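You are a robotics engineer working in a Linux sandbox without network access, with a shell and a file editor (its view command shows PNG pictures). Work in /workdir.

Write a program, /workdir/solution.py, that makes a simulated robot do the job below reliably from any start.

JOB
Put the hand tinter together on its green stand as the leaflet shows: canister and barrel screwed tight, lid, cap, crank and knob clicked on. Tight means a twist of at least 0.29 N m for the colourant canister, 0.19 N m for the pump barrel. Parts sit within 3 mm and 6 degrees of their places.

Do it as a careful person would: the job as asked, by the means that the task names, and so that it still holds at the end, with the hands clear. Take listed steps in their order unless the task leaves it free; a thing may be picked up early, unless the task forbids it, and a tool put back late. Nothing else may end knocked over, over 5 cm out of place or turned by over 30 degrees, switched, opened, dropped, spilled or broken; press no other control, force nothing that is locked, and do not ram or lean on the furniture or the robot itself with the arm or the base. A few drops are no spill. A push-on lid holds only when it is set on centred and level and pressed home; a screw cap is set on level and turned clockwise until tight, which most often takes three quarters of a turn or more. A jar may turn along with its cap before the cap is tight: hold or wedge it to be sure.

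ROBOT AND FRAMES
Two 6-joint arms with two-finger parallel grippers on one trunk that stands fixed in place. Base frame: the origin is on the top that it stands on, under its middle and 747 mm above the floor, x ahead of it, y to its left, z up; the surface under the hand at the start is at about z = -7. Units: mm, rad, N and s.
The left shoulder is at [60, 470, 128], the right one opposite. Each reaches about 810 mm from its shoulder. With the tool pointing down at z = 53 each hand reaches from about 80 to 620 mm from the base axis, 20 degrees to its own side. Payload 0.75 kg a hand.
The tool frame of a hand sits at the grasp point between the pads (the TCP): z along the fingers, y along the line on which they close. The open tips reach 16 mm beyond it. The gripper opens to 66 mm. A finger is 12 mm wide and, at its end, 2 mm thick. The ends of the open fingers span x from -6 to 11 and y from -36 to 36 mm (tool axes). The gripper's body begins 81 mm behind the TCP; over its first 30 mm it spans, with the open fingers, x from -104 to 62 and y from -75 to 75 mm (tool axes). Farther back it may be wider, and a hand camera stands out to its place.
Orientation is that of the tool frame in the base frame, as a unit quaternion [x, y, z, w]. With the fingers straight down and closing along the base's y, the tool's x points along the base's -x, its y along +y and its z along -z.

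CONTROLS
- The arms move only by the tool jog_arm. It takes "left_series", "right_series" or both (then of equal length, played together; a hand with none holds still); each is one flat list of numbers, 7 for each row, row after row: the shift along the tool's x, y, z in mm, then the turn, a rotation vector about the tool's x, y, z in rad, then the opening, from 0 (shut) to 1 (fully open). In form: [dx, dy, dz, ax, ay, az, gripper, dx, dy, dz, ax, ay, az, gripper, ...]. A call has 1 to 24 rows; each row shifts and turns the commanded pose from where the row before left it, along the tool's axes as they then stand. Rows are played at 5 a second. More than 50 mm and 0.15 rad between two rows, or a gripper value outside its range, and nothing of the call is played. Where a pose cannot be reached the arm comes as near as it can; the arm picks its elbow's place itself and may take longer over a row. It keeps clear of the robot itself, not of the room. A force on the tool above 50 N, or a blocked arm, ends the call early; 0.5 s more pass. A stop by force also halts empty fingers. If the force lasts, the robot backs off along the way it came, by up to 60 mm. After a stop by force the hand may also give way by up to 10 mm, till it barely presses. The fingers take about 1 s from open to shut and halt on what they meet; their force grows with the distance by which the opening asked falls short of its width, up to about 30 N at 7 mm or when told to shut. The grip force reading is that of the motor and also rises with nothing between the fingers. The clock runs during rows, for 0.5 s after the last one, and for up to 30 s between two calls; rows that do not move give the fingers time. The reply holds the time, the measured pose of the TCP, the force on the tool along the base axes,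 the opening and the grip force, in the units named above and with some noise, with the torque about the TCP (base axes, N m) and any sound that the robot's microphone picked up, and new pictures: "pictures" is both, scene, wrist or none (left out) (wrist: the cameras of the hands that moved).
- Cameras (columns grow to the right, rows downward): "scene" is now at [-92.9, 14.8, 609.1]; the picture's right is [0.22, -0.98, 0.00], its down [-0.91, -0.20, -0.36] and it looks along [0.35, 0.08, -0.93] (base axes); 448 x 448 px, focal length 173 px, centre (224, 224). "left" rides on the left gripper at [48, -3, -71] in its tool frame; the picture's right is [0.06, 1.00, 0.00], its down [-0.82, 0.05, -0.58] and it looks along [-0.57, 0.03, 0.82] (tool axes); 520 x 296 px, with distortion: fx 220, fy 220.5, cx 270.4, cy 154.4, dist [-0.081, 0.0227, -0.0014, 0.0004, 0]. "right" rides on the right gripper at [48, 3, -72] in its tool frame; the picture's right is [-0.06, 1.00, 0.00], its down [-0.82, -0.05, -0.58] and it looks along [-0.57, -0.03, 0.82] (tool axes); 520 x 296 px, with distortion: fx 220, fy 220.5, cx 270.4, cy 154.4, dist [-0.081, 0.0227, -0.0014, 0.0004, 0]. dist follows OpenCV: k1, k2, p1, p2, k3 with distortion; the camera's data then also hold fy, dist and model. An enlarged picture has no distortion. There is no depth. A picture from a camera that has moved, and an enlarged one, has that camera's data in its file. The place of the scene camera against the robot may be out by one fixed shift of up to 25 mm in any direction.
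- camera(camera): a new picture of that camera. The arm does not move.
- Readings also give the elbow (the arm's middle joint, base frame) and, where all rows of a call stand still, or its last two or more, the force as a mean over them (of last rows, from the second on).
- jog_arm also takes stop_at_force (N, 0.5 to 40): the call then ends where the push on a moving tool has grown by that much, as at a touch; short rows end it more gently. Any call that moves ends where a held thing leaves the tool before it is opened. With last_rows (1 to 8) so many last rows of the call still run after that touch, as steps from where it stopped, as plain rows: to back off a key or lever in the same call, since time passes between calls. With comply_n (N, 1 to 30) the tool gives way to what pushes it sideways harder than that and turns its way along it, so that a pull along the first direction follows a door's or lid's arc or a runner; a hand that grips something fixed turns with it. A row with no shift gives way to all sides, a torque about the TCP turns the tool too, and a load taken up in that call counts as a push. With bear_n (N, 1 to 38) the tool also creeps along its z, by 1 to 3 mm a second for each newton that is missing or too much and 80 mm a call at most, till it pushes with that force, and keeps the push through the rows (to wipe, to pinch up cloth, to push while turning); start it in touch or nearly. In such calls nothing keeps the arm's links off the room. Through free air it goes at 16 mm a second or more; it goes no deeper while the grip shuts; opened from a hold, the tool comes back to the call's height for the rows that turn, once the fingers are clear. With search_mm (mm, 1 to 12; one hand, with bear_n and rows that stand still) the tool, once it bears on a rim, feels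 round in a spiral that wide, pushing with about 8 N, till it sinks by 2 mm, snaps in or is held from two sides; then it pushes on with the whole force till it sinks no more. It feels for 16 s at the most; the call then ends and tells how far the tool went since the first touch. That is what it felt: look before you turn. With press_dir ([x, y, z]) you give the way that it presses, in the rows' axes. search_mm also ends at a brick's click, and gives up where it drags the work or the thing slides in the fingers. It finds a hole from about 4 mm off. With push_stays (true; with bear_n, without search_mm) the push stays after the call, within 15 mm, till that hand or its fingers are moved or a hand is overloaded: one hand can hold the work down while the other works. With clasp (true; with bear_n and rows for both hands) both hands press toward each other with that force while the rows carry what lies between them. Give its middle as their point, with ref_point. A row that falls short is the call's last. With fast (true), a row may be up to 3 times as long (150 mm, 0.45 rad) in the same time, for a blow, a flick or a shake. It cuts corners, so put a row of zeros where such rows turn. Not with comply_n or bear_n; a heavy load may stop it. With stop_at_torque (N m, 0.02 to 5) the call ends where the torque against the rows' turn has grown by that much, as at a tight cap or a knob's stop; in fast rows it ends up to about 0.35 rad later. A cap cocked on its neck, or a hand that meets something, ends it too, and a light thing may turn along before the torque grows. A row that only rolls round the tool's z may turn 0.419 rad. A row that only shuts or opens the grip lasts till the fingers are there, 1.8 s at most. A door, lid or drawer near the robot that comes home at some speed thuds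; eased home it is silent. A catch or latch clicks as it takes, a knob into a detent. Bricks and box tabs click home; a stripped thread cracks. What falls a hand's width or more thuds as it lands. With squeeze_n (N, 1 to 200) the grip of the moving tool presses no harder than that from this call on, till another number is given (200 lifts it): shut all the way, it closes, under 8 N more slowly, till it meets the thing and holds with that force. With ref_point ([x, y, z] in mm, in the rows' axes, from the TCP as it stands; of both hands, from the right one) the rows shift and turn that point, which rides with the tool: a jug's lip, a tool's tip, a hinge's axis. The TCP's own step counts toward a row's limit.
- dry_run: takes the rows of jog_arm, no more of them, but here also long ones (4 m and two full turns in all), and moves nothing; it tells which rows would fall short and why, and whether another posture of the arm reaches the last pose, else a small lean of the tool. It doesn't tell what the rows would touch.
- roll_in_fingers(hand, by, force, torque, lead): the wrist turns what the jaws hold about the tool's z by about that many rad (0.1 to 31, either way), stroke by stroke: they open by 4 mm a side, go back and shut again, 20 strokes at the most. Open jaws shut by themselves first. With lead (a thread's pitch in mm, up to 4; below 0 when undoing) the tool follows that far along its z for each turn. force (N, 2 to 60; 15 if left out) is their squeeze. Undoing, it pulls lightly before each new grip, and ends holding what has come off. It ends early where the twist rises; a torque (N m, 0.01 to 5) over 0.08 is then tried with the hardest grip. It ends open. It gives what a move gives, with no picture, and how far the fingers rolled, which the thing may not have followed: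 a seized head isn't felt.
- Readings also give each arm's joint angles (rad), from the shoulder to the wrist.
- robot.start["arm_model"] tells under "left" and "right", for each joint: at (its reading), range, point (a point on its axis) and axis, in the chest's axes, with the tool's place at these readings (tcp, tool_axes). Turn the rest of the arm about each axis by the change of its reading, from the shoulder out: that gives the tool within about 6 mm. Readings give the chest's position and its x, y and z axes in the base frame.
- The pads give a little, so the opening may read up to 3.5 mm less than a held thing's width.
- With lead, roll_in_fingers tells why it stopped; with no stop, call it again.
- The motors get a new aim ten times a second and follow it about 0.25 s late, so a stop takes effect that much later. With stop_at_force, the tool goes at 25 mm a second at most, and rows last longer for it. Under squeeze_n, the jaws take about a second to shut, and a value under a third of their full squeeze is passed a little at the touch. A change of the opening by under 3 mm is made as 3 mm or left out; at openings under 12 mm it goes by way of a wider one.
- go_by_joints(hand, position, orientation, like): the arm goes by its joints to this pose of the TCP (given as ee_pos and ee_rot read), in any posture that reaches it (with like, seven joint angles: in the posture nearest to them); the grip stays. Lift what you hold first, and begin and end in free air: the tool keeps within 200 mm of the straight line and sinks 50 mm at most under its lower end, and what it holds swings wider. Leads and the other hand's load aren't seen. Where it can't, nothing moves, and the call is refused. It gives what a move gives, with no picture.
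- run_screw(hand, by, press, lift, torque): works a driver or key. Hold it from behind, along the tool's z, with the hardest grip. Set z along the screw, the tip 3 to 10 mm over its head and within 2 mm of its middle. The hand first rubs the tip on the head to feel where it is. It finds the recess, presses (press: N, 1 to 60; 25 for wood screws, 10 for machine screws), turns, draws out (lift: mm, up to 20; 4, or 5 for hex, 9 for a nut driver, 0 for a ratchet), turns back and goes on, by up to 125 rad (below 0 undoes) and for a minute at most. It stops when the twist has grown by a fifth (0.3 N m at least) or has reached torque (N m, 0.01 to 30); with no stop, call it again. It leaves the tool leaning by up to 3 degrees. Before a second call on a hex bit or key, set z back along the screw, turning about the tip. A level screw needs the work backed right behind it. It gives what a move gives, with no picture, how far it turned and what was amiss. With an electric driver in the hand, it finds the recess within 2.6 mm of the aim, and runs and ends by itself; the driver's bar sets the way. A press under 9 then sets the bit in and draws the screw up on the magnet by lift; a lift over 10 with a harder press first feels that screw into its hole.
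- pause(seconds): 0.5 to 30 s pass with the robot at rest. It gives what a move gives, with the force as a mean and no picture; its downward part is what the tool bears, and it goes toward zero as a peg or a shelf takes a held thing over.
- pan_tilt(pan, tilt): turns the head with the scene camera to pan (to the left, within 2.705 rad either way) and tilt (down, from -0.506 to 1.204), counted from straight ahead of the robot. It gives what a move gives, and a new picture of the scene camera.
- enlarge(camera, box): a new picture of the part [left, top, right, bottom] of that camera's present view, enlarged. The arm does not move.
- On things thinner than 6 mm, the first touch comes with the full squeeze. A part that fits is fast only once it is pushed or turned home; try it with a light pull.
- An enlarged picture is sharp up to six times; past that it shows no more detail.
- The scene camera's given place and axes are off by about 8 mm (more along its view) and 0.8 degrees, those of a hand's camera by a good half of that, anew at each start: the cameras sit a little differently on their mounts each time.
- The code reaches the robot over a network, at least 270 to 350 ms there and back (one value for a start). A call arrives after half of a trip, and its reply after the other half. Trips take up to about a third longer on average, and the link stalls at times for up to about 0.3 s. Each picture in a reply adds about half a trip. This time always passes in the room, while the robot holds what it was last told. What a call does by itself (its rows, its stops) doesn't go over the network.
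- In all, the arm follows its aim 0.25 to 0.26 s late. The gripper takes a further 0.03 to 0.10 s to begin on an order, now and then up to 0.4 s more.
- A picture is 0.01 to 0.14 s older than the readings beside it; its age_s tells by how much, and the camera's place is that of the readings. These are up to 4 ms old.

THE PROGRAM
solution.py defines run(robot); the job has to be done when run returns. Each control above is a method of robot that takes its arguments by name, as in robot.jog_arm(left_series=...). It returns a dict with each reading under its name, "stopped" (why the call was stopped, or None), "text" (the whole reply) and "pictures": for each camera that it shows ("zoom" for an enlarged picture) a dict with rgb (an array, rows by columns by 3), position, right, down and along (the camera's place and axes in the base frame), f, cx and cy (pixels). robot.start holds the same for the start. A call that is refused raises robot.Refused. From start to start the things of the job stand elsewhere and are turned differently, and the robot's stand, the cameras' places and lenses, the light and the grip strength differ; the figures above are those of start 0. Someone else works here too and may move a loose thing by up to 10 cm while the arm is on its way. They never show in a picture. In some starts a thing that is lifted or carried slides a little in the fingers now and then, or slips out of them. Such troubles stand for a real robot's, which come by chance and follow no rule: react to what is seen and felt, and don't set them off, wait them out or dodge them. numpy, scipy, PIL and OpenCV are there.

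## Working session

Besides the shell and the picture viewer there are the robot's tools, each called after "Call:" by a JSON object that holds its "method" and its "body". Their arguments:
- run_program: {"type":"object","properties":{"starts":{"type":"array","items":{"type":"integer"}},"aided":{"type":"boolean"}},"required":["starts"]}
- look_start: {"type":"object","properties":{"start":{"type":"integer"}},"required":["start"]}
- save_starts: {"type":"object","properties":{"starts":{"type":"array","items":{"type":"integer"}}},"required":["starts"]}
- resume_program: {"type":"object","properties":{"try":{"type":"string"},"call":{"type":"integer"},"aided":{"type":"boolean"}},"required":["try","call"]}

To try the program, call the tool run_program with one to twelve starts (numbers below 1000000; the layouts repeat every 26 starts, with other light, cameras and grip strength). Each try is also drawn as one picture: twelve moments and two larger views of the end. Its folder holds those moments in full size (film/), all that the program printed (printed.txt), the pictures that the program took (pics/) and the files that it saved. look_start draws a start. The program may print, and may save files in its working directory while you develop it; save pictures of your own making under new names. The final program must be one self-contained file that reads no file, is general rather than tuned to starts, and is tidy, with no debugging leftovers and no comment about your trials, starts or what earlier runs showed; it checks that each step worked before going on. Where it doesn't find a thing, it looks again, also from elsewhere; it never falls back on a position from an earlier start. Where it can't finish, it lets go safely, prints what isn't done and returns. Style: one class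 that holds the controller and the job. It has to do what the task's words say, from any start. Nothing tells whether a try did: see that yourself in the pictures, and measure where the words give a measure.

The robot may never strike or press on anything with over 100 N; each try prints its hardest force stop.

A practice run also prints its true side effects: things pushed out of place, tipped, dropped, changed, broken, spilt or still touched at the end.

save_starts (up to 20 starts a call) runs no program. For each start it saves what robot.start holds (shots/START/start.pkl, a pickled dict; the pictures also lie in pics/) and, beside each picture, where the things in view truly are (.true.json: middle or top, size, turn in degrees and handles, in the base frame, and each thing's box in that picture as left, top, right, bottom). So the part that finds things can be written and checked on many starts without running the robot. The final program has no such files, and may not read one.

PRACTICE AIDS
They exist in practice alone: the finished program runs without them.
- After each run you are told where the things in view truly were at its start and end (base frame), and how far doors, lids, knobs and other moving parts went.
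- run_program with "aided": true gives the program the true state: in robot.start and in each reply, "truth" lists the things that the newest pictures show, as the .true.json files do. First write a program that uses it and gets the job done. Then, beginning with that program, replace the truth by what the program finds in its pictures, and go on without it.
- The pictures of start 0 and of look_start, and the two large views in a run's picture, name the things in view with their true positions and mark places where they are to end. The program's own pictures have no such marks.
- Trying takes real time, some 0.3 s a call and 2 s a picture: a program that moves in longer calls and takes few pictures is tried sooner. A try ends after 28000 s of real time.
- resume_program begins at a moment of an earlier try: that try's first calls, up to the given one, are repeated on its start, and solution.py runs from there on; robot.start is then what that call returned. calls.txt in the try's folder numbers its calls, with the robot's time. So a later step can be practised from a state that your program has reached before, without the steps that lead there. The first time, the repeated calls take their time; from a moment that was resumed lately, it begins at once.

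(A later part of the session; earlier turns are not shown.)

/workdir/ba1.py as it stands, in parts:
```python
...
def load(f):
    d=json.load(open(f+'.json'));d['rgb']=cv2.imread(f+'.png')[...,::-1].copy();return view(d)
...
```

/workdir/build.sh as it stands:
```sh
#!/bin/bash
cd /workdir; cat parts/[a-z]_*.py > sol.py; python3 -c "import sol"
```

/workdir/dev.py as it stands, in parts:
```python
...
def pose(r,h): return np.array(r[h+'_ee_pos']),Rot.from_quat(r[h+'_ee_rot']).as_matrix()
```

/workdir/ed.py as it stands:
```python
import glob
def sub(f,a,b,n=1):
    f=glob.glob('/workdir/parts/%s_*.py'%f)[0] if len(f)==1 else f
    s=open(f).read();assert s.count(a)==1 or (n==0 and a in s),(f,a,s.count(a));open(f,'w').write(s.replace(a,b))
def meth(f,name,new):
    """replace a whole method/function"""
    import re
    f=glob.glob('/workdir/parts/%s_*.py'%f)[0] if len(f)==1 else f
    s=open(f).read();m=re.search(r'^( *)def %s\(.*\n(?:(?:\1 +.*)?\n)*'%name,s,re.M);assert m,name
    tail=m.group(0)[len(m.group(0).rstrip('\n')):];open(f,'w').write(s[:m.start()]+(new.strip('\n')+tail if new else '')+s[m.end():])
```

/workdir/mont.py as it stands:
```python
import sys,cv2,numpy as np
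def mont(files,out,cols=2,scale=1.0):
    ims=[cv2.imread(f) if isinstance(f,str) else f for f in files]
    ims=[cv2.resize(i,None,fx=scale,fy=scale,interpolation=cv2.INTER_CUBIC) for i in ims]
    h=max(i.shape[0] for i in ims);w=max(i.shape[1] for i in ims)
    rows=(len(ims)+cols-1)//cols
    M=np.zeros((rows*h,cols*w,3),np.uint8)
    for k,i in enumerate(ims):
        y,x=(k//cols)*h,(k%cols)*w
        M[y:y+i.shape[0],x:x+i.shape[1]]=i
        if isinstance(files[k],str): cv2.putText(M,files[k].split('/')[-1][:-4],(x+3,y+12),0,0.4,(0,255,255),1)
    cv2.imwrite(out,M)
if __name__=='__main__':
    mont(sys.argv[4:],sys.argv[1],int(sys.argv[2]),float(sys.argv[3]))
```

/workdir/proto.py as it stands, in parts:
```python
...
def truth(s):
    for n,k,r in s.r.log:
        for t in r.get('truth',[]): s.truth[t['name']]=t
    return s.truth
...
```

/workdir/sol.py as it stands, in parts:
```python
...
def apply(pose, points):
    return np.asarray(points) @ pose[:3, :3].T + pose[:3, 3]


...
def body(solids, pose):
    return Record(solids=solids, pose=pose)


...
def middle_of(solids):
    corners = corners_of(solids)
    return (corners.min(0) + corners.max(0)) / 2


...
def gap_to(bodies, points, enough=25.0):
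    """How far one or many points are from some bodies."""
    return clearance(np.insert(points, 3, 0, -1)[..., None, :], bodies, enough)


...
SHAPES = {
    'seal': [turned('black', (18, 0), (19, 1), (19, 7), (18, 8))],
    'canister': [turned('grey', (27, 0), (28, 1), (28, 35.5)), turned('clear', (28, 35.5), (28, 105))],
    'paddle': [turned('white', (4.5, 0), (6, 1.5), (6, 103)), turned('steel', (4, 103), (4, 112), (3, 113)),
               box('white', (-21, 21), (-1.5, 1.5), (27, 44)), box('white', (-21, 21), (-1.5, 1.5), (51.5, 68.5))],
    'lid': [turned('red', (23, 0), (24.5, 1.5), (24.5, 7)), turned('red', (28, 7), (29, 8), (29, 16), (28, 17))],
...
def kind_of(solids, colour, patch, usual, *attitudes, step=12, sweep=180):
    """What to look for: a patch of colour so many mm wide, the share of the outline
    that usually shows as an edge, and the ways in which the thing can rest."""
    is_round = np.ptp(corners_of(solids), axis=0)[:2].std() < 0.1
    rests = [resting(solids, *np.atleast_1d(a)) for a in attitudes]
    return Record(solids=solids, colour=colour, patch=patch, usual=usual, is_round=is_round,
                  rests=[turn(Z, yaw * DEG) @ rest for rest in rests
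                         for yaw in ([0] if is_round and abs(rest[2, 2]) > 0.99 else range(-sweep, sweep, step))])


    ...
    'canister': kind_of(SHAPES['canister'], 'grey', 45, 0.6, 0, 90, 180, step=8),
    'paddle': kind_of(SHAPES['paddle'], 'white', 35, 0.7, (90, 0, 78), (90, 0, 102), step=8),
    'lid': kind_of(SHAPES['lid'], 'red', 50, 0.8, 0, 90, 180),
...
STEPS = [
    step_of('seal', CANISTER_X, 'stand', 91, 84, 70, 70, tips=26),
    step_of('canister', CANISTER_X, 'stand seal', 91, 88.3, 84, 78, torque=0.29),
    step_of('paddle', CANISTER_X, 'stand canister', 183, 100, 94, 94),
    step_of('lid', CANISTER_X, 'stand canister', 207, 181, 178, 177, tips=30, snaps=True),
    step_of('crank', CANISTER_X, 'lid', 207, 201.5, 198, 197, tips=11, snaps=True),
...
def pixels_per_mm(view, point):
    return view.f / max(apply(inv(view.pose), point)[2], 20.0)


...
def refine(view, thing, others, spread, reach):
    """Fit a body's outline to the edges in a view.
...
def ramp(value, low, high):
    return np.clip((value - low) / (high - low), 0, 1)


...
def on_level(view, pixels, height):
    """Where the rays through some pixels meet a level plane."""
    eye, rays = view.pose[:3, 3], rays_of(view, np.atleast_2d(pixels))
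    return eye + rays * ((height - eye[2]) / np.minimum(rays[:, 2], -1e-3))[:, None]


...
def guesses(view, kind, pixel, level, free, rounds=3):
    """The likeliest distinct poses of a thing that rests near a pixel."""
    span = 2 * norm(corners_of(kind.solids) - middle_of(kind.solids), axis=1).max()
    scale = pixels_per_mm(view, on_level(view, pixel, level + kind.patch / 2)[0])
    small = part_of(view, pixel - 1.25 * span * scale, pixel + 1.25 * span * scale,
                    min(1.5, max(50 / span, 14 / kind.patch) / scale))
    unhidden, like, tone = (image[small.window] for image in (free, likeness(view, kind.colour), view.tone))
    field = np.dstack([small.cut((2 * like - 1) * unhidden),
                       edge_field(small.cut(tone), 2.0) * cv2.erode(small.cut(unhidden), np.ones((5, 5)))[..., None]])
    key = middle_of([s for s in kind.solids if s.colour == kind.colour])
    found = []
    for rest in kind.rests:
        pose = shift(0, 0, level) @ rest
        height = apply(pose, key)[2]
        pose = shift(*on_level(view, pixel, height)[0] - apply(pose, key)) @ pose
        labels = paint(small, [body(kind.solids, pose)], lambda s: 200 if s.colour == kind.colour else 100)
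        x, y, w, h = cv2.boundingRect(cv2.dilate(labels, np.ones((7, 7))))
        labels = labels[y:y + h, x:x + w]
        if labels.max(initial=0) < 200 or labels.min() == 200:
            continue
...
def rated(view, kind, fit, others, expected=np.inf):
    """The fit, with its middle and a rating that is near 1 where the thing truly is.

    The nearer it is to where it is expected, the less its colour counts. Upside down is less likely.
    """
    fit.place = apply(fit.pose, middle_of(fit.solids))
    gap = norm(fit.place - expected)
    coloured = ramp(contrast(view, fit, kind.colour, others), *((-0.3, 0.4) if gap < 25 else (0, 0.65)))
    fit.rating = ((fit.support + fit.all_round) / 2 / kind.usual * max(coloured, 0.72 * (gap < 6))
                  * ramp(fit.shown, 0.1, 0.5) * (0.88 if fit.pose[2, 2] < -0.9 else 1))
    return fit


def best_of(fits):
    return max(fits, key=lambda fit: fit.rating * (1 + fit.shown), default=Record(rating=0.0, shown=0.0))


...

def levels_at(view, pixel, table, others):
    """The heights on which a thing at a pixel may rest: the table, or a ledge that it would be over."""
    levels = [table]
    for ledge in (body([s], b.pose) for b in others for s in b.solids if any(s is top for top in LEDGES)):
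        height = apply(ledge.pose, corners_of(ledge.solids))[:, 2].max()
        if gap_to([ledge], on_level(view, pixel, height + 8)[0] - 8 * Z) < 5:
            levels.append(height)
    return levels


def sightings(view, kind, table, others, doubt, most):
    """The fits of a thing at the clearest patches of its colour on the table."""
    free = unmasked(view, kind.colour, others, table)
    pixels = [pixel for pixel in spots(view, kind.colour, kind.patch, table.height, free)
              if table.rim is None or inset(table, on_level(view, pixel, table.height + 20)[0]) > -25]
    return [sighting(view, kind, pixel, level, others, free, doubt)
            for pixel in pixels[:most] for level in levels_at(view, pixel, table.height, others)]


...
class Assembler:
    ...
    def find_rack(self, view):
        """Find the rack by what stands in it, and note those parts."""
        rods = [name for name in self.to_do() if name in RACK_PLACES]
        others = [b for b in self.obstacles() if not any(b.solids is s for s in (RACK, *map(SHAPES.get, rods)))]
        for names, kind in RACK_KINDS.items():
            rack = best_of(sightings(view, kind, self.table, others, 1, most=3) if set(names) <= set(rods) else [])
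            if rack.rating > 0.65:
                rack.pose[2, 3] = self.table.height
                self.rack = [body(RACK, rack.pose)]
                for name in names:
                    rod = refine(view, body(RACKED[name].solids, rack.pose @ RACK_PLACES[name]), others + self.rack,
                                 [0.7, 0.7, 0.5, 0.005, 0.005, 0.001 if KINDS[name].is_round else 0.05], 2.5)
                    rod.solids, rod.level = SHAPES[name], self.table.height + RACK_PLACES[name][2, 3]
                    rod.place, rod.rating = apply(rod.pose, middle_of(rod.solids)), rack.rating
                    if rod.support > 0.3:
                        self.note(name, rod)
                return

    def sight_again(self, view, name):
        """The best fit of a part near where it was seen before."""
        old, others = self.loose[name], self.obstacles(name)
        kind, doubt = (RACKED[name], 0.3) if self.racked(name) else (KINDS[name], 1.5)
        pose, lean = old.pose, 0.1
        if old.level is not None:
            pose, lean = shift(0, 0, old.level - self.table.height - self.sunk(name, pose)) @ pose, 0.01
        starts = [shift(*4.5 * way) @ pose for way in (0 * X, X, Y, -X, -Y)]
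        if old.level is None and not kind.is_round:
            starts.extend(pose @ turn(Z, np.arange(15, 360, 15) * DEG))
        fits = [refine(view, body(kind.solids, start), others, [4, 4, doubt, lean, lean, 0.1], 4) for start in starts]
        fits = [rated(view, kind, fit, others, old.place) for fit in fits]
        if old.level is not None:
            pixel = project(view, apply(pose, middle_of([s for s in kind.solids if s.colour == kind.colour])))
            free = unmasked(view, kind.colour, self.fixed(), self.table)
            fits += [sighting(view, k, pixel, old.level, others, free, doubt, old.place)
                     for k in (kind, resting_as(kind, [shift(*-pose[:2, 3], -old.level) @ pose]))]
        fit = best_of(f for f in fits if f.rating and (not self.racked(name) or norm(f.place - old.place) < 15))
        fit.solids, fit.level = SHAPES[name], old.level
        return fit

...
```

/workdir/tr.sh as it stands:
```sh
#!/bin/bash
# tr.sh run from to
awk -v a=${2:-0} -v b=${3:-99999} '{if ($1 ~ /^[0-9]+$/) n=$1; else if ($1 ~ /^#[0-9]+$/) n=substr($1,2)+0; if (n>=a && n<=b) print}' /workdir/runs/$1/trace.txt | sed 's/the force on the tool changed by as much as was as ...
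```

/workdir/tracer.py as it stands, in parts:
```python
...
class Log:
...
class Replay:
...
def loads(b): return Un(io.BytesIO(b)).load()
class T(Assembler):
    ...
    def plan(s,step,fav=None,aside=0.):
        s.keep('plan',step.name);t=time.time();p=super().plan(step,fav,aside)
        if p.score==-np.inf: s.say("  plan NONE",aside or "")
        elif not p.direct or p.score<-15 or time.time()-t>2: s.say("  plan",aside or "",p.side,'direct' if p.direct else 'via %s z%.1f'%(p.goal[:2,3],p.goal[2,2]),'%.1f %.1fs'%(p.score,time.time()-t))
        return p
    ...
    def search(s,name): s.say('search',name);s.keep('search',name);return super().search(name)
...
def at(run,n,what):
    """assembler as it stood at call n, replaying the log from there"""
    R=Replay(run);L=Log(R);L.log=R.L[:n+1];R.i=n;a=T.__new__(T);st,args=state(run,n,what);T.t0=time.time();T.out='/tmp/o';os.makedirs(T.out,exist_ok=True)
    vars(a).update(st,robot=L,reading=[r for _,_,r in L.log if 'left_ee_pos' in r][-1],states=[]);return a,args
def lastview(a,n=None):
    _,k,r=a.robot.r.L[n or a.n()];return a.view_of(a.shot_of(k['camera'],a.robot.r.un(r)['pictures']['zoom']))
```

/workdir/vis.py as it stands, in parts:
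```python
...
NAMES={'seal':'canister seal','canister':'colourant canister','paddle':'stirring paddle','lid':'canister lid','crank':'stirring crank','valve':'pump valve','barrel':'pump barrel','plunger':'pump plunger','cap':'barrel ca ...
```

```bash
cd /workdir; R=runs/056_start; grep -h -A1 "look knob" ${R}0/trace.txt | sed -n 5,14p | cut -c1-100; ./tr.sh 056_start3 429 490 | cut -c1-110; python3 mont.py /tmp/m.jpg 3 1 ${R}0/v0102_look.jpg ${R}0/v0242_look.jpg ${R}2/v0114_look.jpg ${R}4/v0114_look.jpg ${R}3/v0239_look.jpg ${R}3/v0470_look.jpg $(ls ${R}0/v04[789]*_look.jpg | head -2) ${R}3/v0552_look.jpg
```

```text
--
 477 t1057   look knob r0.86 moved [ 3.5  1.2 -2.5] tilt 180 sunk -0.5
 477 t1057   TRUTH knob 180 
--
 481 t1065   look knob r0.75 moved [-0.1  0.7  0.2] tilt 180 sunk -0.3
 481 t1065   TRUTH knob 180 
--
 507 t1108   look knob r1.08 moved [ 5.   9.9 -0.7] tilt 70 sunk -0.9
 507 t1108   TRUTH knob 69 
 511 t1112   look knob r1.02 moved [ 0.1 -0.8  0.9] tilt 70 sunk -0.0
 429 t962 LANDED valve 180
 429 t962 search valve
 435 t962 survey scene {'seal': 1.05, 'canister': 1.09, 'paddle': 0.97, 'lid': 1.07, 'crank': 0.93, 'valve': 0
 435 t962 plan left via [390. 252.] z0.0 -56.4 2.7s
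 435 t962 plan -0.8 left via [390. 252.] z0.0 -63.8 2.8s
 435 t962 plan 0.8 left via [390. 252.] z0.0 -60.1 2.8s
 #436 left hand would fall short: row 1 (row 1: the arm would meet the robot's body; short by 109.0 mm and 0.2
 436 t962 plan left via [390. 228.] z0.0 -60.2 2.6s
 436 t962 plan -0.8 left via [390. 228.] z0.0 -66.5 2.6s
 436 t962 plan 0.8 left via [390. 228.] z0.0 -68.8 2.5s
 #437 left hand would fall short: row 1 (row 1: the arm would meet the robot's body; short by 95.0 mm and 0.68
 437 t962 plan left via [390. 252.] z0.0 -74.1 2.5s
 437 t962 plan -0.8 left via [390. 252.] z0.0 -68.8 2.5s
 437 t962 plan 0.8 left via [390. 228.] z0.0 -73.8 2.5s
 #438 left hand would fall short: row 1 (row 1: the arm would meet the robot's body; short by 113.0 mm and 0.3
 438 t962 plan left via [390. 252.] z0.0 -76.0 2.5s
 438 t962 plan -0.8 left via [390. 252.] z0.0 -77.1 2.5s
 438 t962 plan 0.8 left via [390. 228.] z0.0 -73.8 2.5s
 #439 left hand would fall short: row 1 (row 1: the arm would meet the robot's body; short by 99.0 mm and 0.64
 439 t962 plan left via [390. 252.] z0.0 -76.0 2.5s
 439 t962 plan -0.8 left via [390. 252.] z0.0 -77.1 2.6s
 439 t962 plan 0.8 left via [390. 252.] z0.0 -77.5 2.5s
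 #440 left hand would fall short: row 1 (row 1: the arm would meet the robot's body; short by 115.0 mm and 0.7
 440 t962 plan left via [390. 228.] z0.0 -81.1 2.6s
 440 t962 plan -0.8 left via [390. 228.] z0.0 -81.4 2.6s
 440 t962 plan 0.8 left via [390. 228.] z0.0 -84.0 2.6s
 #441 left hand would fall short: row 1 (row 1: the arm would meet the robot's body; short by 104.0 mm and 0.3
 441 t962 plan left via [390. 228.] z0.0 -112.3 2.7s
 441 t962 plan -0.8 left via [390. 228.] z0.0 -95.2 2.6s
 441 t962 plan 0.8 left via [390. 228.] z0.0 -87.9 2.7s
 #442 left hand would fall short: row 1 (row 1: the arm would meet the robot's body; short by 112.0 mm and 0.3
 442 t962 plan left via [390. 228.] z0.0 -112.3 2.7s
 442 t962 plan -0.8 left via [390. 228.] z0.0 -95.2 2.7s
 442 t962 plan 0.8 left via [390. 252.] z0.0 -95.1 2.7s
 #443 left hand would fall short: row 1 (row 1: the arm would meet the robot's body; short by 116.0 mm and 0.8
 443 t962 plan left via [390. 228.] z0.0 -112.3 2.7s
 443 t962 plan -0.8 left via [390. 228.] z0.0 -95.2 2.7s
 443 t962 plan 0.8 left via [420. 42.] z0.0 -98.3 2.8s
 #444 left hand would fall short: row 1 (row 1: the arm would meet the robot's body; short by 99.0 mm and 0.24
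 444 t962 plan left via [390. 228.] z0.0 -138.7 2.6s
 444 t962 plan -0.8 left via [390. 228.] z0.0 -99.2 2.5s
 444 t962 plan 0.8 left via [420. 42.] z0.0 -98.3 2.6s
 #445 left hand would fall short: row 1 (row 1: the arm would meet the robot's body; short by 103.0 mm and 0.3
 448 t1071 look valve r0.90 moved [ 1. -0.7 -0.4] tilt 180 sunk -0.4
 448 t1071 TRUTH valve 180 
 448 t1071 plan left via [390. 228.] z0.0 -123.1 3.2s
 448 t1071 plan -0.8 left via [420. 42.] z0.0 -98.2 2.9s
 448 t1071 plan 0.8 left via [390. 228.] z0.0 -100.7 2.9s
 #449 left hand would fall short: row 1 (row 1: the arm would meet the robot's body; short by 84.0 mm and 0.97
 449 t1071 plan left via [390. 252.] z0.0 -124.2 3.0s
 449 t1071 plan -0.8 left via [390. 228.] z0.0 -107.0 2.9s
 449 t1071 plan 0.8 left via [390. 228.] z0.0 -105.7 3.0s
 #450 left hand would fall short: row 1 (row 1: the arm would meet the robot's body; short by 86.0 mm and 0.89
 450 t1071 plan left via [390. 252.] z0.0 -124.2 3.0s
 450 t1071 plan -0.8 left via [390. 228.] z0.0 -107.0 3.0s
 450 t1071 plan 0.8 left via [390. 228.] z0.0 -135.3 2.9s
 #451 left hand would fall short: row 1 (row 1: the arm would meet the robot's body; short by 120.0 mm and 0.5
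 451 t1071 plan NONE 
 451 t1071 plan -0.8 left via [390. 252.] z0.0 -128.3 3.0s
 451 t1071 plan 0.8 left via [390. 228.] z0.0 -135.3 2.9s
 #452 left hand would fall short: row 1 (row 1: the arm would meet the robot's body; short by 106.0 mm and 1.4
 452 t1071 plan NONE 
 452 t1071 plan NONE -0.8
 452 t1071 plan 0.8 left via [390. 228.] z0.0 -135.3 2.8s
 #453 left hand would fall short: row 1 (row 1: the arm would meet the robot's body; short by 114.0 mm and 0.7
 453 t1071 plan NONE 
 453 t1071 plan NONE -0.8
 453 t1071 plan NONE 0.8
 457 t1120 look valve r0.75 moved [-0.3 1.2 0.5] tilt 180 sunk 0.1
 457 t1120 TRUTH valve 180 
 457 t1120 plan NONE 
 457 t1120 plan NONE -0.8
 457 t1120 plan NONE 0.8
valve: no hand can get at it
 458 t1125 search valve
 466 t1134 survey scene {'seal': 1.05, 'canister': 1.08, 'paddle': 0.98, 'lid': 1.08, 'crank': 0.95, 'valve': 
 466 t1134 plan NONE 
 466 t1134 plan NONE -0.8
 466 t1134 plan NONE 0.8
 470 t1169 look valve r0.86 moved [ 2.1 3.3 -0.2] tilt 0 sunk -0.2
 470 t1169 TRUTH valve 180 WRONG
 470 t1169 plan NONE 
 470 t1169 plan -0.8 left via [420. 42.] z0.0 -75.2 2.7s
 470 t1169 plan NONE 0.8
 #471 left hand would fall short: row 1 (row 1: the arm would meet the robot's body; short by 73.0 mm and 0.34
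 471 t1169 plan NONE 
 471 t1169 plan NONE -0.8
 471 t1169 plan NONE 0.8
 475 t1183 look valve r0.89 moved [-1.3 -3. 0.5] tilt 180 sunk 0.3
 475 t1183 TRUTH valve 180 
 475 t1183 plan NONE 
 475 t1183 plan NONE -0.8
 475 t1183 plan NONE 0.8
valve: no hand can get at it
 476 t1187 search valve
 484 t1199 survey scene {'seal': 1.05, 'canister': 1.06, 'paddle': 1.0, 'lid': 1.08, 'crank': 0.91, 'valve': 0
 484 t1199 plan NONE 
 484 t1199 plan NONE -0.8
 484 t1199 plan NONE 0.8
 488 t1230 look valve r0.93 moved [ 3.6 1.4 -0.3] tilt 0 sunk -0.3
 488 t1230 TRUTH valve 180 WRONG
 488 t1230 plan NONE 
 488 t1230 plan NONE -0.8
 488 t1230 plan NONE 0.8
```

View /tmp/m.jpg

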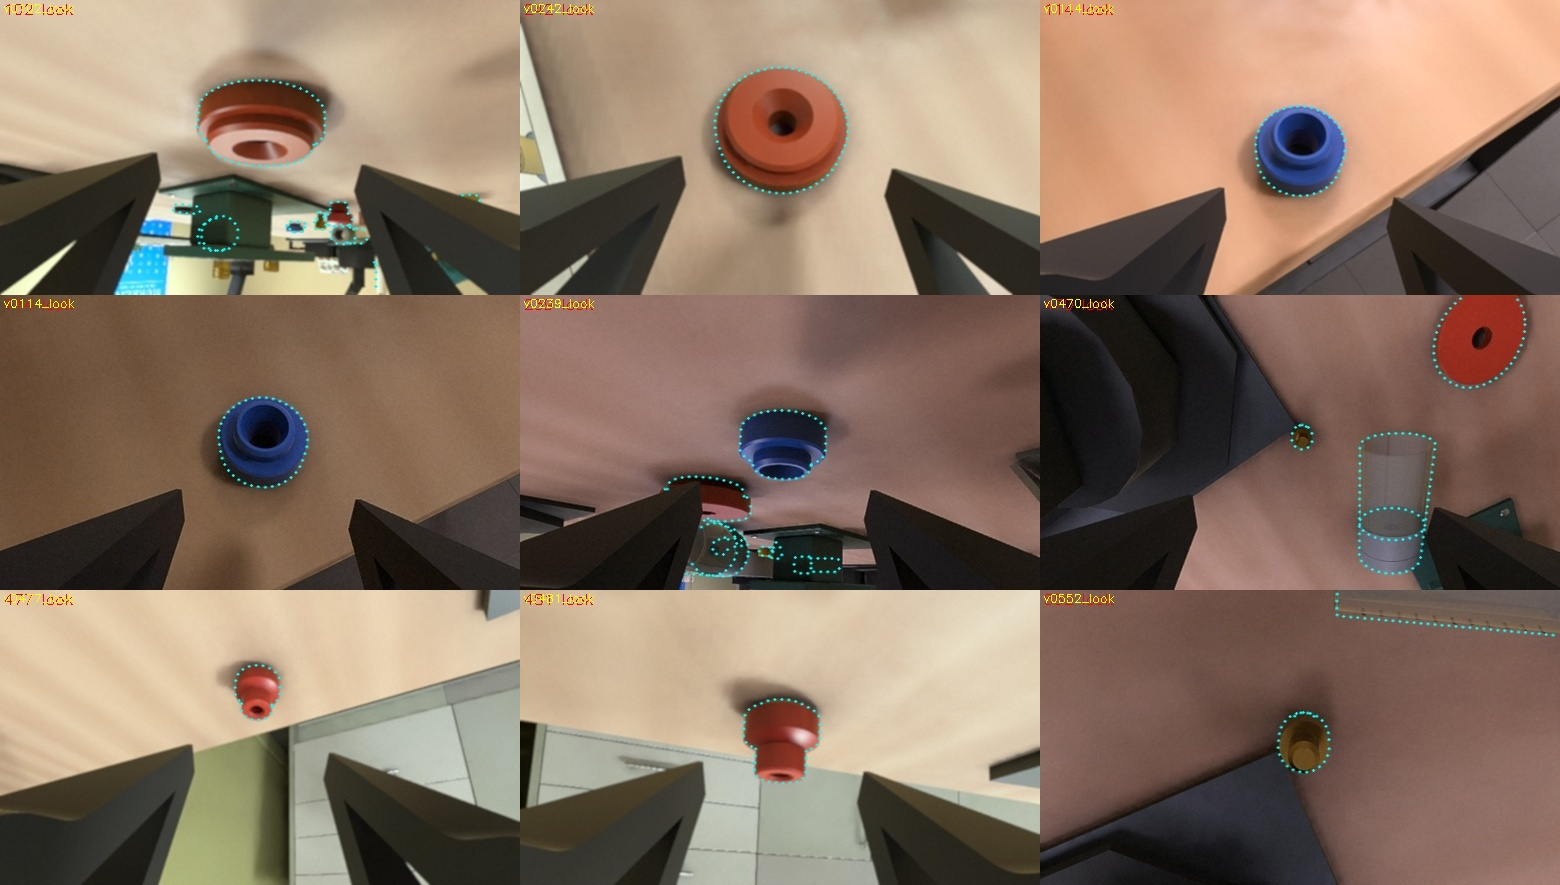

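```bash
cd /workdir
cat > t23.py <<'E'
from tracer import *
from multiprocessing import Pool
def one(run):
    out=[];S=pickle.load(open(f'runs/{run}/states.pkl','rb'));R=Replay(run)
    for n,what,args,st in S:
        if what!='look_over' or args[1] not in('lid','cap','valve','knob'): continue
        name=args[1];a=T.__new__(T);L=Log(R);L.log=R.L[:n+1]
        vars(a).update(loads(st),robot=L,reading=[r for _,_,r in L.log if 'left_ee_pos' in r][-1],states=[])
        tr=[t for _,_,r in R.L[:n+2] for t in r.get('truth',[]) if t['name']==NAMES[name]]
        if not tr: continue
        tilt=tr[-1]['tilt']
        if 20<tilt<120: continue
        v=lastview(a,n+1);F=[];r0=sol.rated
        def spy(view,kind,fit,others,e=np.inf):
            f=r0(view,kind,fit,others,e);F.append((f,others));return f
        sol.rated=spy
        try: best=a.sight_again(v,name)
        finally: sol.rated=r0
        if best.rating<.55: continue
        up=best_of(f for f,_ in F if f.pose[2,2]>.9);dn=best_of(f for f,_ in F if f.pose[2,2]<-.9)
        s=[0,0,0]
        if dn.rating:
            s=[refine(v,body(dn.solids[:1],dn.pose),F[0][1],[sp]*3+[.003]*3,re).all_round for sp,re in((.1,.5),(.4,1),(1,1.5))]
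        out.append((name,tilt>120,run,n+1,up.rating,dn.rating,s,best.pose[2,2],pixels_per_mm(v,best.place)))
    return out
if __name__=='__main__':
    runs=[os.path.basename(r) for p in sys.argv[1:] for r in sorted(glob.glob('runs/'+p))]
    O=sum(Pool(6).map(one,runs,1),[]);pickle.dump(O,open('/tmp/t23.pkl','wb'))
    for name in('lid','cap','valve','knob'):
        N=[o for o in O if o[0]==name and not o[1]]
        print(name,'upright',len(N),'wrong',[(o[2],o[3]) for o in N if o[7]<.9],'ratio',np.percentile([o[5]/max(o[4],.01) for o in N],[50,90,100]).round(2).tolist(),'step',np.percentile([o[6] for o in N],[50,90,100],axis=0).T.round(2).tolist())
        for o in O:
            if o[0]==name and o[1]: print('   ',o[2],o[3],'up %.2f dn %.2f'%o[4:6],np.round(o[6],2).tolist(),'z %.1f px %.1f'%o[7:])
E
nproc; time ./py t23.py '056*' '054*'
```

```text
2
lid upright 56 wrong [] ratio [0.52, 0.69, 0.82] step [[0.18, 0.29, 0.37], [0.2, 0.3, 0.35], [0.2, 0.32, 0.38]]
    056_start0 98 up 0.55 dn 0.89 [0.6, 0.63, 0.64] z -1.0 px 1.7
    056_start0 102 up 0.39 dn 0.73 [0.56, 0.56, 0.57] z -1.0 px 2.1
    056_start0 177 up 0.51 dn 0.92 [0.6, 0.61, 0.63] z -1.0 px 1.7
    056_start0 181 up 0.39 dn 0.87 [0.53, 0.53, 0.63] z -1.0 px 2.2
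    056_start0 238 up 0.75 dn 1.04 [0.76, 0.85, 0.9] z -1.0 px 1.5
    056_start0 242 up 0.91 dn 0.83 [0.55, 0.58, 0.62] z 1.0 px 2.2
    056_start2 212 up 1.12 dn 1.06 [0.65, 0.7, 0.78] z 1.0 px 1.6
    056_start2 216 up 0.64 dn 0.88 [0.67, 0.68, 0.71] z -1.0 px 2.2
    054_start46 338 up 1.14 dn 1.07 [0.6, 0.61, 0.61] z 1.0 px 1.6
    054_start46 343 up 1.14 dn 1.05 [0.93, 0.93, 0.93] z 1.0 px 2.2
    054_start46 406 up 1.17 dn 0.00 [0, 0, 0] z 1.0 px 1.6
    054_start46 410 up 1.20 dn 0.00 [0, 0, 0] z 1.0 px 2.2
    054_start46 530 up 1.05 dn 0.00 [0, 0, 0] z 1.0 px 1.6
    054_start46 534 up 1.18 dn 0.00 [0, 0, 0] z 1.0 px 2.2
cap upright 45 wrong [] ratio [0.53, 0.83, 0.89] step [[0.08, 0.24, 0.44], [0.14, 0.26, 0.44], [0.18, 0.3, 0.47]]
    056_start2 110 up 1.11 dn 0.92 [0.5, 0.56, 0.6] z 1.0 px 1.5
    056_start2 114 up 1.06 dn 0.85 [0.49, 0.49, 0.47] z 1.0 px 2.5
    056_start3 235 up 0.40 dn 0.83 [0.53, 0.57, 0.68] z -1.0 px 1.7
    056_start3 239 up 0.41 dn 0.84 [0.55, 0.54, 0.54] z -1.0 px 2.5
    056_start3 302 up 0.47 dn 0.90 [0.67, 0.79, 0.81] z -1.0 px 1.5
    056_start3 306 up 0.39 dn 0.90 [0.5, 0.49, 0.49] z -1.0 px 2.5
    056_start4 110 up 1.02 dn 0.83 [0.5, 0.53, 0.55] z 1.0 px 1.6
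    056_start4 114 up 1.08 dn 0.91 [0.68, 0.69, 0.69] z 1.0 px 2.5
valve upright 18 wrong [('054_start41', 555)] ratio [0.49, 0.77, 1.4] step [[0.24, 0.38, 0.41], [0.25, 0.39, 0.42], [0.27, 0.4, 0.43]]
    056_start3 448 up 0.52 dn 0.90 [0.84, 0.85, 0.79] z -1.0 px 1.2
    056_start3 457 up 0.38 dn 0.75 [0.7, 0.71, 0.71] z -1.0 px 3.1
    056_start3 470 up 0.86 dn 0.78 [0.71, 0.71, 0.71] z 1.0 px 1.3
    056_start3 475 up 0.00 dn 0.89 [0.85, 0.87, 0.87] z -1.0 px 3.1
    056_start3 488 up 0.93 dn 0.81 [0.61, 0.66, 0.66] z 1.0 px 1.2
    056_start3 491 up 0.52 dn 0.75 [0.75, 0.76, 0.76] z -1.0 px 3.1
    056_start3 542 up 1.02 dn 0.97 [0.87, 0.88, 0.88] z 1.0 px 1.5
    056_start3 546 up 0.00 dn 0.81 [0.73, 0.78, 0.78] z -1.0 px 3.2
    056_start3 552 up 0.78 dn 0.78 [0.77, 0.78, 0.78] z 1.0 px 3.1
knob upright 20 wrong [] ratio [0.0, 0.55, 0.6] step [[0.0, 0.24, 0.32], [0.0, 0.28, 0.38], [0.0, 0.28, 0.4]]
    056_start0 477 up 0.00 dn 0.86 [0.61, 0.62, 0.62] z -1.0 px 1.5
    056_start0 481 up 0.00 dn 0.75 [0.5, 0.51, 0.59] z -1.0 px 2.5
    056_start8 907 up 0.00 dn 0.88 [0.73, 0.79, 0.82] z -1.0 px 1.6
    056_start8 912 up 0.37 dn 0.88 [0.68, 0.7, 0.7] z -1.0 px 2.6
real	0m49.529s
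user	1m33.300s
sys	0m1.361s
```

```bash
cd /workdir; cat > /tmp/t.py <<'E'
import pickle,numpy as np
from sol import ramp
O=[o for o in pickle.load(open('/tmp/t23.pkl','rb')) if o[5] and o[4]]
for a,b,lo,hi in((.93,.5,.3,.52),(.9,.6,.3,.55),(.85,.6,.25,.5),(.85,.6,.35,.5),(.8,.7,.35,.5)):
    r=[(o[5]/o[4]*(a+b*ramp(o[6][1],lo,hi)),o[1],o[0],o[2],o[3]) for o in O]
    print(a,b,lo,hi,[(round(x[0],2),x[2]) for x in sorted(x for x in r if not x[1])[-4:]],[(round(x[0],2),x[2]) for x in sorted(x for x in r if x[1])[:3]])
E
./py /tmp/t.py | sed 's/np.float64//g'; ./tr.sh 054_start49 235 2000 | grep -v -E "survey (left|right)|base|inspect" | cut -c1-150 | head -30; ./tr.sh 054_start43 200 260 | grep -v -E "base" | cut -c1-150 | head -24
```

```text
0.93 0.5 0.3 0.52 [((0.8), 'cap'), ((0.81), 'cap'), ((0.83), 'cap'), ((1.3), 'valve')] [((1.1), 'cap'), ((1.16), 'cap'), ((1.18), 'cap')]
0.9 0.6 0.3 0.55 [((0.77), 'cap'), ((0.78), 'cap'), ((0.8), 'cap'), ((1.26), 'valve')] [((1.1), 'cap'), ((1.17), 'cap'), ((1.24), 'cap')]
0.85 0.6 0.25 0.5 [((0.74), 'cap'), ((0.75), 'cap'), ((0.75), 'cap'), ((1.27), 'valve')] [((1.15), 'cap'), ((1.18), 'cap'), ((1.19), 'cap')]
0.85 0.6 0.35 0.5 [((0.73), 'cap'), ((0.74), 'cap'), ((0.75), 'cap'), ((1.19), 'valve')] [((1.14), 'cap'), ((1.18), 'cap'), ((1.19), 'cap')]
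0.8 0.7 0.35 0.5 [((0.69), 'cap'), ((0.69), 'cap'), ((0.71), 'cap'), ((1.12), 'valve')] [((1.18), 'cap'), ((1.22), 'cap'), ((1.24), 'cap')]
 235 t512 DROP paddle [278.3 120. 218.8]
 #236 heard: thud F [3.7, -6.4, 5.6] Tz 0.03 w 25.4 
paddle: it slipped out of the fingers
 238 t516 STEP paddle 666s
 242 t525 search paddle
 250 t534 survey scene {'paddle': None, 'lid': 1.05, 'crank': None, 'valve': 1.01, 'barrel': 1.23, 'plunger': 0.9, 'cap': 0.89, 'collar': 1.02, 'knob'
 265 t534 survey scene {'paddle': None, 'lid': 1.05, 'crank': None, 'valve': 1.0, 'barrel': 1.25, 'plunger': 0.91, 'cap': 0.8, 'collar': 0.99, 'knob':
 309 t800 plan left direct -19.4 1.2s
 315 t817 look paddle LOST
 315 t817 search paddle
 322 t822 survey scene {'paddle': None, 'lid': 1.05, 'crank': None, 'valve': 1.01, 'barrel': 1.23, 'plunger': 0.86, 'cap': 0.89, 'collar': 1.02, 'knob
 337 t822 survey scene {'paddle': None, 'lid': 1.05, 'crank': None, 'valve': 1.0, 'barrel': 1.24, 'plunger': 0.9, 'cap': 0.82, 'collar': 0.99, 'knob':
paddle: it is not to be seen
 395 t1108 STEP paddle 1709s
 398 t1114 search paddle
 406 t1124 survey scene {'paddle': None, 'lid': 1.05, 'crank': None, 'valve': 1.01, 'barrel': 1.26, 'plunger': 0.87, 'cap': 0.89, 'collar': 1.01, 'kno
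 421 t1124 survey scene {'paddle': None, 'lid': 1.05, 'crank': None, 'valve': 0.99, 'barrel': 1.26, 'plunger': 0.92, 'cap': 0.78, 'collar': 1.0, 'knob
 433 t1211 look paddle LOST
 433 t1211 search paddle
 441 t1222 survey scene {'paddle': None, 'lid': 1.04, 'crank': None, 'valve': 1.02, 'barrel': 1.24, 'plunger': 0.85, 'cap': 0.89, 'collar': 1.01, 'kno
 456 t1222 survey scene {'paddle': None, 'lid': 1.05, 'crank': None, 'valve': 0.99, 'barrel': 1.24, 'plunger': 0.91, 'cap': 0.8, 'collar': 1.0, 'knob'
paddle: it is not to be seen
 519 t1571 STEP paddle 2586s
 522 t1576 search paddle
 529 t1584 survey scene {'paddle': 0.56, 'lid': 1.04, 'crank': None, 'valve': 1.01, 'barrel': 1.24, 'plunger': 0.88, 'cap': 0.9, 'collar': 1.01, 'knob
 529 t1584 plan left via [390. 386.5] z0.0 -37.0 0.6s
 529 t1584 plan -0.8 left via [390. 386.5] z0.0 -41.8 0.5s
 529 t1584 plan 0.8 left via [390. 386.5] z0.0 -41.8 0.5s
 535 t1616 look paddle LOST
 535 t1616 search paddle
 200 t433 DROP paddle [288.6 111.6 210.7]
 #201 heard: thud F [-2.5, 4.2, -4.5] Tz 0.0 w 26.4 
paddle: it slipped out of the fingers
 203 t438 STEP paddle 555s
 204 t438 inspect False r0.14 s0.15 sh0.33 [ 0.2 -0.9 0. ] [-0.5 -0.1 1.9] T [81. 29.] yaw1 tilt0 foot70
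 208 t449 inspect False r0.26 s0.18 sh0.87 [-0.1 0.1 0.3] [ 0. -0. -1.6] T [81. 29.] yaw1 tilt0 foot70
 208 t449 search paddle
 215 t456 survey scene {'paddle': 0.84, 'lid': 1.01, 'crank': 0.91, 'valve': 1.03, 'barrel': 1.09, 'plunger': 1.06, 'cap': 1.0, 'collar': 1.04, 'knob'
 215 t456 plan NONE 
 215 t456 plan NONE -0.8
 215 t456 plan NONE 0.8
 219 t486 survey left {'paddle': None}
 219 t486 look paddle LOST
 219 t486 search paddle
 227 t514 survey scene {'paddle': 0.84, 'lid': 1.0, 'crank': 0.92, 'valve': 1.03, 'barrel': 1.08, 'plunger': 1.06, 'cap': 1.0, 'collar': 1.04, 'knob':
 227 t514 plan NONE 
 227 t514 plan NONE -0.8
 227 t514 plan NONE 0.8
 230 t540 look paddle r0.55 moved [-3.2 -0. 0.2] tilt 90 sunk 0.1
 230 t540 plan NONE 
 230 t540 plan NONE -0.8
 230 t540 plan NONE 0.8
paddle: no hand can get at it
 231 t544 STEP paddle 713s
```

```bash
cd /workdir; cat > /tmp/e.py <<'E'
from ed import *
sub('d',"""    The nearer it is to where it is expected, the less its colour counts. Upside down is less likely.
""","""    The nearer it is to where it is expected, the less its colour counts. Upside down is less likely,
    and from above the outline is the same: then the edges of the foot, inside the outline, tell.
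""")
sub('d',"""                  * ramp(fit.shown, 0.1, 0.5) * (0.88 if fit.pose[2, 2] < -0.9 else 1))
""","""                  * ramp(fit.shown, 0.1, 0.5))
    if fit.pose[2, 2] < -0.9 and gap < 25 and all(s.colour == kind.colour for s in fit.solids):
        foot = refine(view, body(fit.solids[:1], fit.pose), others, [0.4, 0.4, 0.4, 0.003, 0.003, 0.003], 1)
        fit.rating *= 0.75 + 0.55 * ramp(foot.all_round, 0.32, 0.5)
    elif fit.pose[2, 2] < -0.9:
        fit.rating *= 0.88
""")
sub('b',"kind_of(SHAPES['paddle'], 'white', 35, 0.7, (90, 0, 78)","kind_of(SHAPES['paddle'], 'white', 35, 0.7, 0, (90, 0, 78)")
E
./py /tmp/e.py; ./build.sh; cat > /tmp/t.py <<'E'
from tracer import *
R=Replay('054_start49');last={}
for i,(n,k,r) in enumerate(R.L):
    for t in r.get('truth',[]):
        c=np.array(t['centre'])
        if t['name'] in last and norm(c-last[t['name']][1])>8 and any(w in t['name'] for w in('crank','cap','valve')): print(last[t['name']][0],i,n,t['name'],last[t['name']][1],c)
        last[t['name']]=(i,c)
for run,n in(('054_start43',215),('054_start49',250),('054_start42',None)):
    S=pickle.load(open(f'runs/{run}/states.pkl','rb'));m=[x[0] for x in S if x[1]=='search' and x[2]==('paddle',)][0]
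    a,_=at(run,m,'search')
    try: a.search('paddle')
    except End: pass
    f=a.loose.get('paddle');print(run,f and (f.place,f.pose[2,2],f.level-a.table.height),a.robot.truth['stirring paddle']['centre'])
    if f:
        p=a.plan(STEPS[2]);print(p.score,p.score>-999 and p.direct)
E
./py /tmp/t.py | cut -c1-140; grep -n -E "met|blocked|limit|thud" runs/054_start49/trace.txt | cut -c1-120
```

```text
133 134 jog_arm barrel cap [123.  95.   1.] [91. 93.  1.]
134 135 jog_arm stirring crank [126. 183.   1.] [-38. 363.   1.]
 208 t449 search paddle
 215 t456 survey scene {'paddle': 0.84, 'lid': 1.01, 'crank': 0.91, 'valve': 1.03, 'barrel': 1.09, 'plunger': 1.06, 'cap': 1.0, 'collar': 1.
054_start43 (array([554.3, 199.6,   4.3]), np.float64(-0.00011515034544291824), np.float64(0.0)) [282.0, 113.0, 124.0]
 215 t456   plan NONE 
-inf False
 242 t525 search paddle
 250 t534 survey scene {'paddle': 0.76, 'lid': 1.05, 'crank': None, 'valve': 1.01, 'barrel': 1.23, 'plunger': 0.9, 'cap': 0.89, 'collar': 1.
054_start49 (array([340.3, 140.9,  47.9]), np.float64(0.999999209229087), np.float64(0.0)) [275.0, 124.0, 119.0]
-5.19591535388991 True
 414 t844 search paddle
 422 t854 survey scene {'paddle': 0.74, 'lid': 1.06, 'crank': 0.94, 'valve': 1.05, 'barrel': 1.03, 'plunger': 0.62, 'cap': 0.95, 'collar': 1
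054_start42 (array([295.1,  88. ,  51. ]), np.float64(0.999999942203273), np.float64(4.0)) [304.0, 89.0, 48.0]
-3.695048109196321 True
46:      #236  heard: thud F [3.7, -6.4, 5.6] Tz 0.03 w 25.4 
```

```bash
cd /workdir; python3 - <<'E'
import cv2,numpy as np
ims=[cv2.imread(f'/tmp/o/v{n:04d}_survey.jpg') for n in (215,250)]
print([i.shape for i in ims])
cv2.imwrite('/tmp/m.jpg',np.hstack([i[0:620,100:800] for i in ims]))
E
```

```text
[(851, 1254, 3), (851, 1254, 3)]
```

View /tmp/m.jpg

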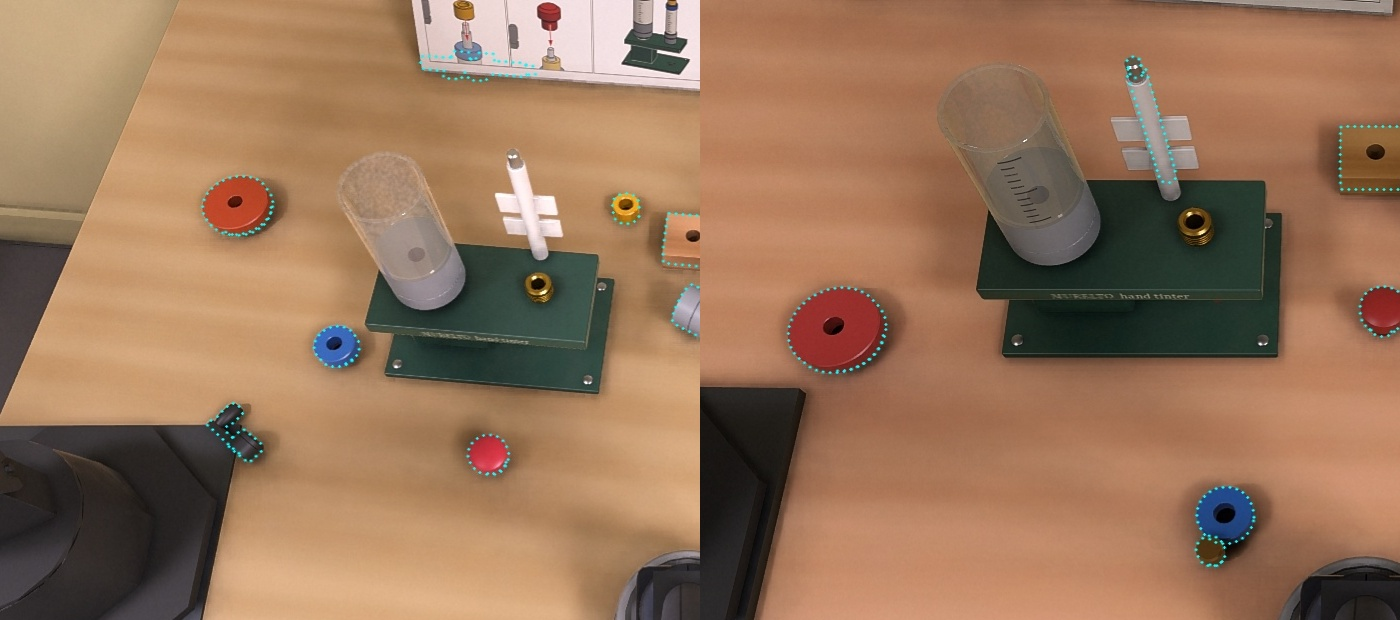

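```bash
cd /workdir; cat > /tmp/e.py <<'E'
from ed import *
sub('d','''def levels_at(view, pixel, table, others):''','''def levels_at(view, kind, pixel, table, others):''')
sub('d','''    levels = [table]
''','''    levels, lifts = [table], {round(apply(rest, kind.key)[2]) for rest in kind.rests}
''')
sub('d','''        if gap_to([ledge], on_level(view, pixel, height + 8)[0] - 8 * Z) < 5:''','''        if min(gap_to([ledge], on_level(view, pixel, height + lift)[0] - lift * Z) - lift / 5 for lift in lifts) < 3:''')
sub('d','levels_at(view, pixel, table.height, others)]','levels_at(view, kind, pixel, table.height, others)]')
sub('d','''    key = middle_of([s for s in kind.solids if s.colour == kind.colour])
    found = []
''','''    key, found = kind.key, []
''')
sub('g',"apply(pose, middle_of([s for s in kind.solids if s.colour == kind.colour])))","apply(pose, kind.key))")
sub('b','''    """What to look for: a patch of colour so many mm wide, the share of the outline
    that usually shows as an edge, and the ways in which the thing can rest."""''','''    """What to look for: a patch of colour so many mm wide round a key point, the share of the
    outline that usually shows as an edge, and the ways in which the thing can rest."""''')
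sub('b','''usual=usual, is_round=is_round,
''','''usual=usual, is_round=is_round,
                  key=middle_of([s for s in solids if s.colour == colour]),
''')
sub('g','''            if rack.rating > 0.65:
''','''            if rack.rating > 0.8 or (rack.rating > 0.65 and all(norm((b.pose - rack.pose)[:3, 3]) < 12 for b in self.rack)):
''')
E
./py /tmp/e.py; ./build.sh; ./py /tmp/t.py | cut -c1-140 | tail -n +3; grep -n "KINDS\[.*= \|Record(solids" parts/*.py | cut -c1-120
```

```text
 208 t449 search paddle
 215 t456 survey scene {'paddle': 1.1, 'lid': 1.01, 'crank': 0.91, 'valve': 1.03, 'barrel': 1.09, 'plunger': 1.06, 'cap': 1.0, 'collar': 1.0
054_start43 (array([288.3, 113.3, 125. ]), np.float64(0.9999973034032373), np.float64(70.0)) [282.0, 113.0, 124.0]
-3.7939073457406045 True
 242 t525 search paddle
 250 t534 survey scene {'paddle': 1.06, 'lid': 1.05, 'crank': None, 'valve': 1.01, 'barrel': 1.23, 'plunger': 0.9, 'cap': 0.89, 'collar': 1.
054_start49 (array([275.8, 120.5, 117.5]), np.float64(0.999992783059259), np.float64(70.0)) [275.0, 124.0, 119.0]
-4.8072693101007316 True
 414 t844 search paddle
 422 t854 survey scene {'paddle': 0.93, 'lid': 1.06, 'crank': 0.94, 'valve': 1.05, 'barrel': 1.03, 'plunger': 0.62, 'cap': 0.95, 'collar': 1
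054_start42 (array([295.,  88.,  51.]), np.float64(0.9999998811052953), np.float64(4.0)) [304.0, 89.0, 48.0]
-3.6934714724202338 True
parts/a_geometry.py:109:    return Record(solids=solids, pose=pose)
parts/b_models.py:50:    return Record(solids=solids, colour=colour, patch=patch, usual=usual, is_round=is_round,
parts/c_vision.py:117:            return Record(solids=thing.solids, pose=thing.pose, support=0.0, all_round=0.0, shown=
parts/c_vision.py:135:    return Record(solids=thing.solids, pose=pose, support=agree.mean(), all_round=np.average(agree
parts/h_job.py:215:        self.note(load.name, Record(solids=load.solids, pose=pose, level=level, rating=0.0,
```

```bash
cd /workdir; python3 - <<'E'
import cv2,numpy as np
cv2.imwrite('/tmp/m.jpg',cv2.imread('/tmp/o/v0422_survey.jpg')[130:480,400:950])
E
./tr.sh 054_start42 422 470 | cut -c1-120 | head -14
```

```text
 422 t854 survey scene {'paddle': 0.74, 'lid': 1.06, 'crank': 0.94, 'valve': 1.05, 'barrel': 1.03, 'plunger': 0.62, 'cap
 428 t886 look paddle r1.14 moved [ 0.9 0.6 -0. ] tilt 0 sunk 4.0
 432 t890 look paddle r0.96 moved [ 0.5 0. -0. ] tilt 0 sunk 4.0
 440 t901 take left score 7.5 slant 0 site 100 w 6.8 [300.2 89. 107. ]
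paddle: the grip missed
 442 t905 STEP paddle 1329s
 446 t912 base s0.68 sh0.62 [0.1 0.3 0.1]
 446 t912 inspect False r0.63 s0.41 sh0.75 [ 0.6 0.4 80.6] [ 0.3 -0.1 -0.2] T [153. 76.] yaw11 tilt0 foot0
 451 t920 survey left {'paddle': 0.62}
 451 t920 look paddle r0.62 moved [ 243.6 114.5 -225.1] tilt 90 sunk -0.0
 451 t920 plan NONE 
 451 t920 plan NONE -0.8
 451 t920 plan NONE 0.8
 454 t944 survey left {'paddle': None}
```

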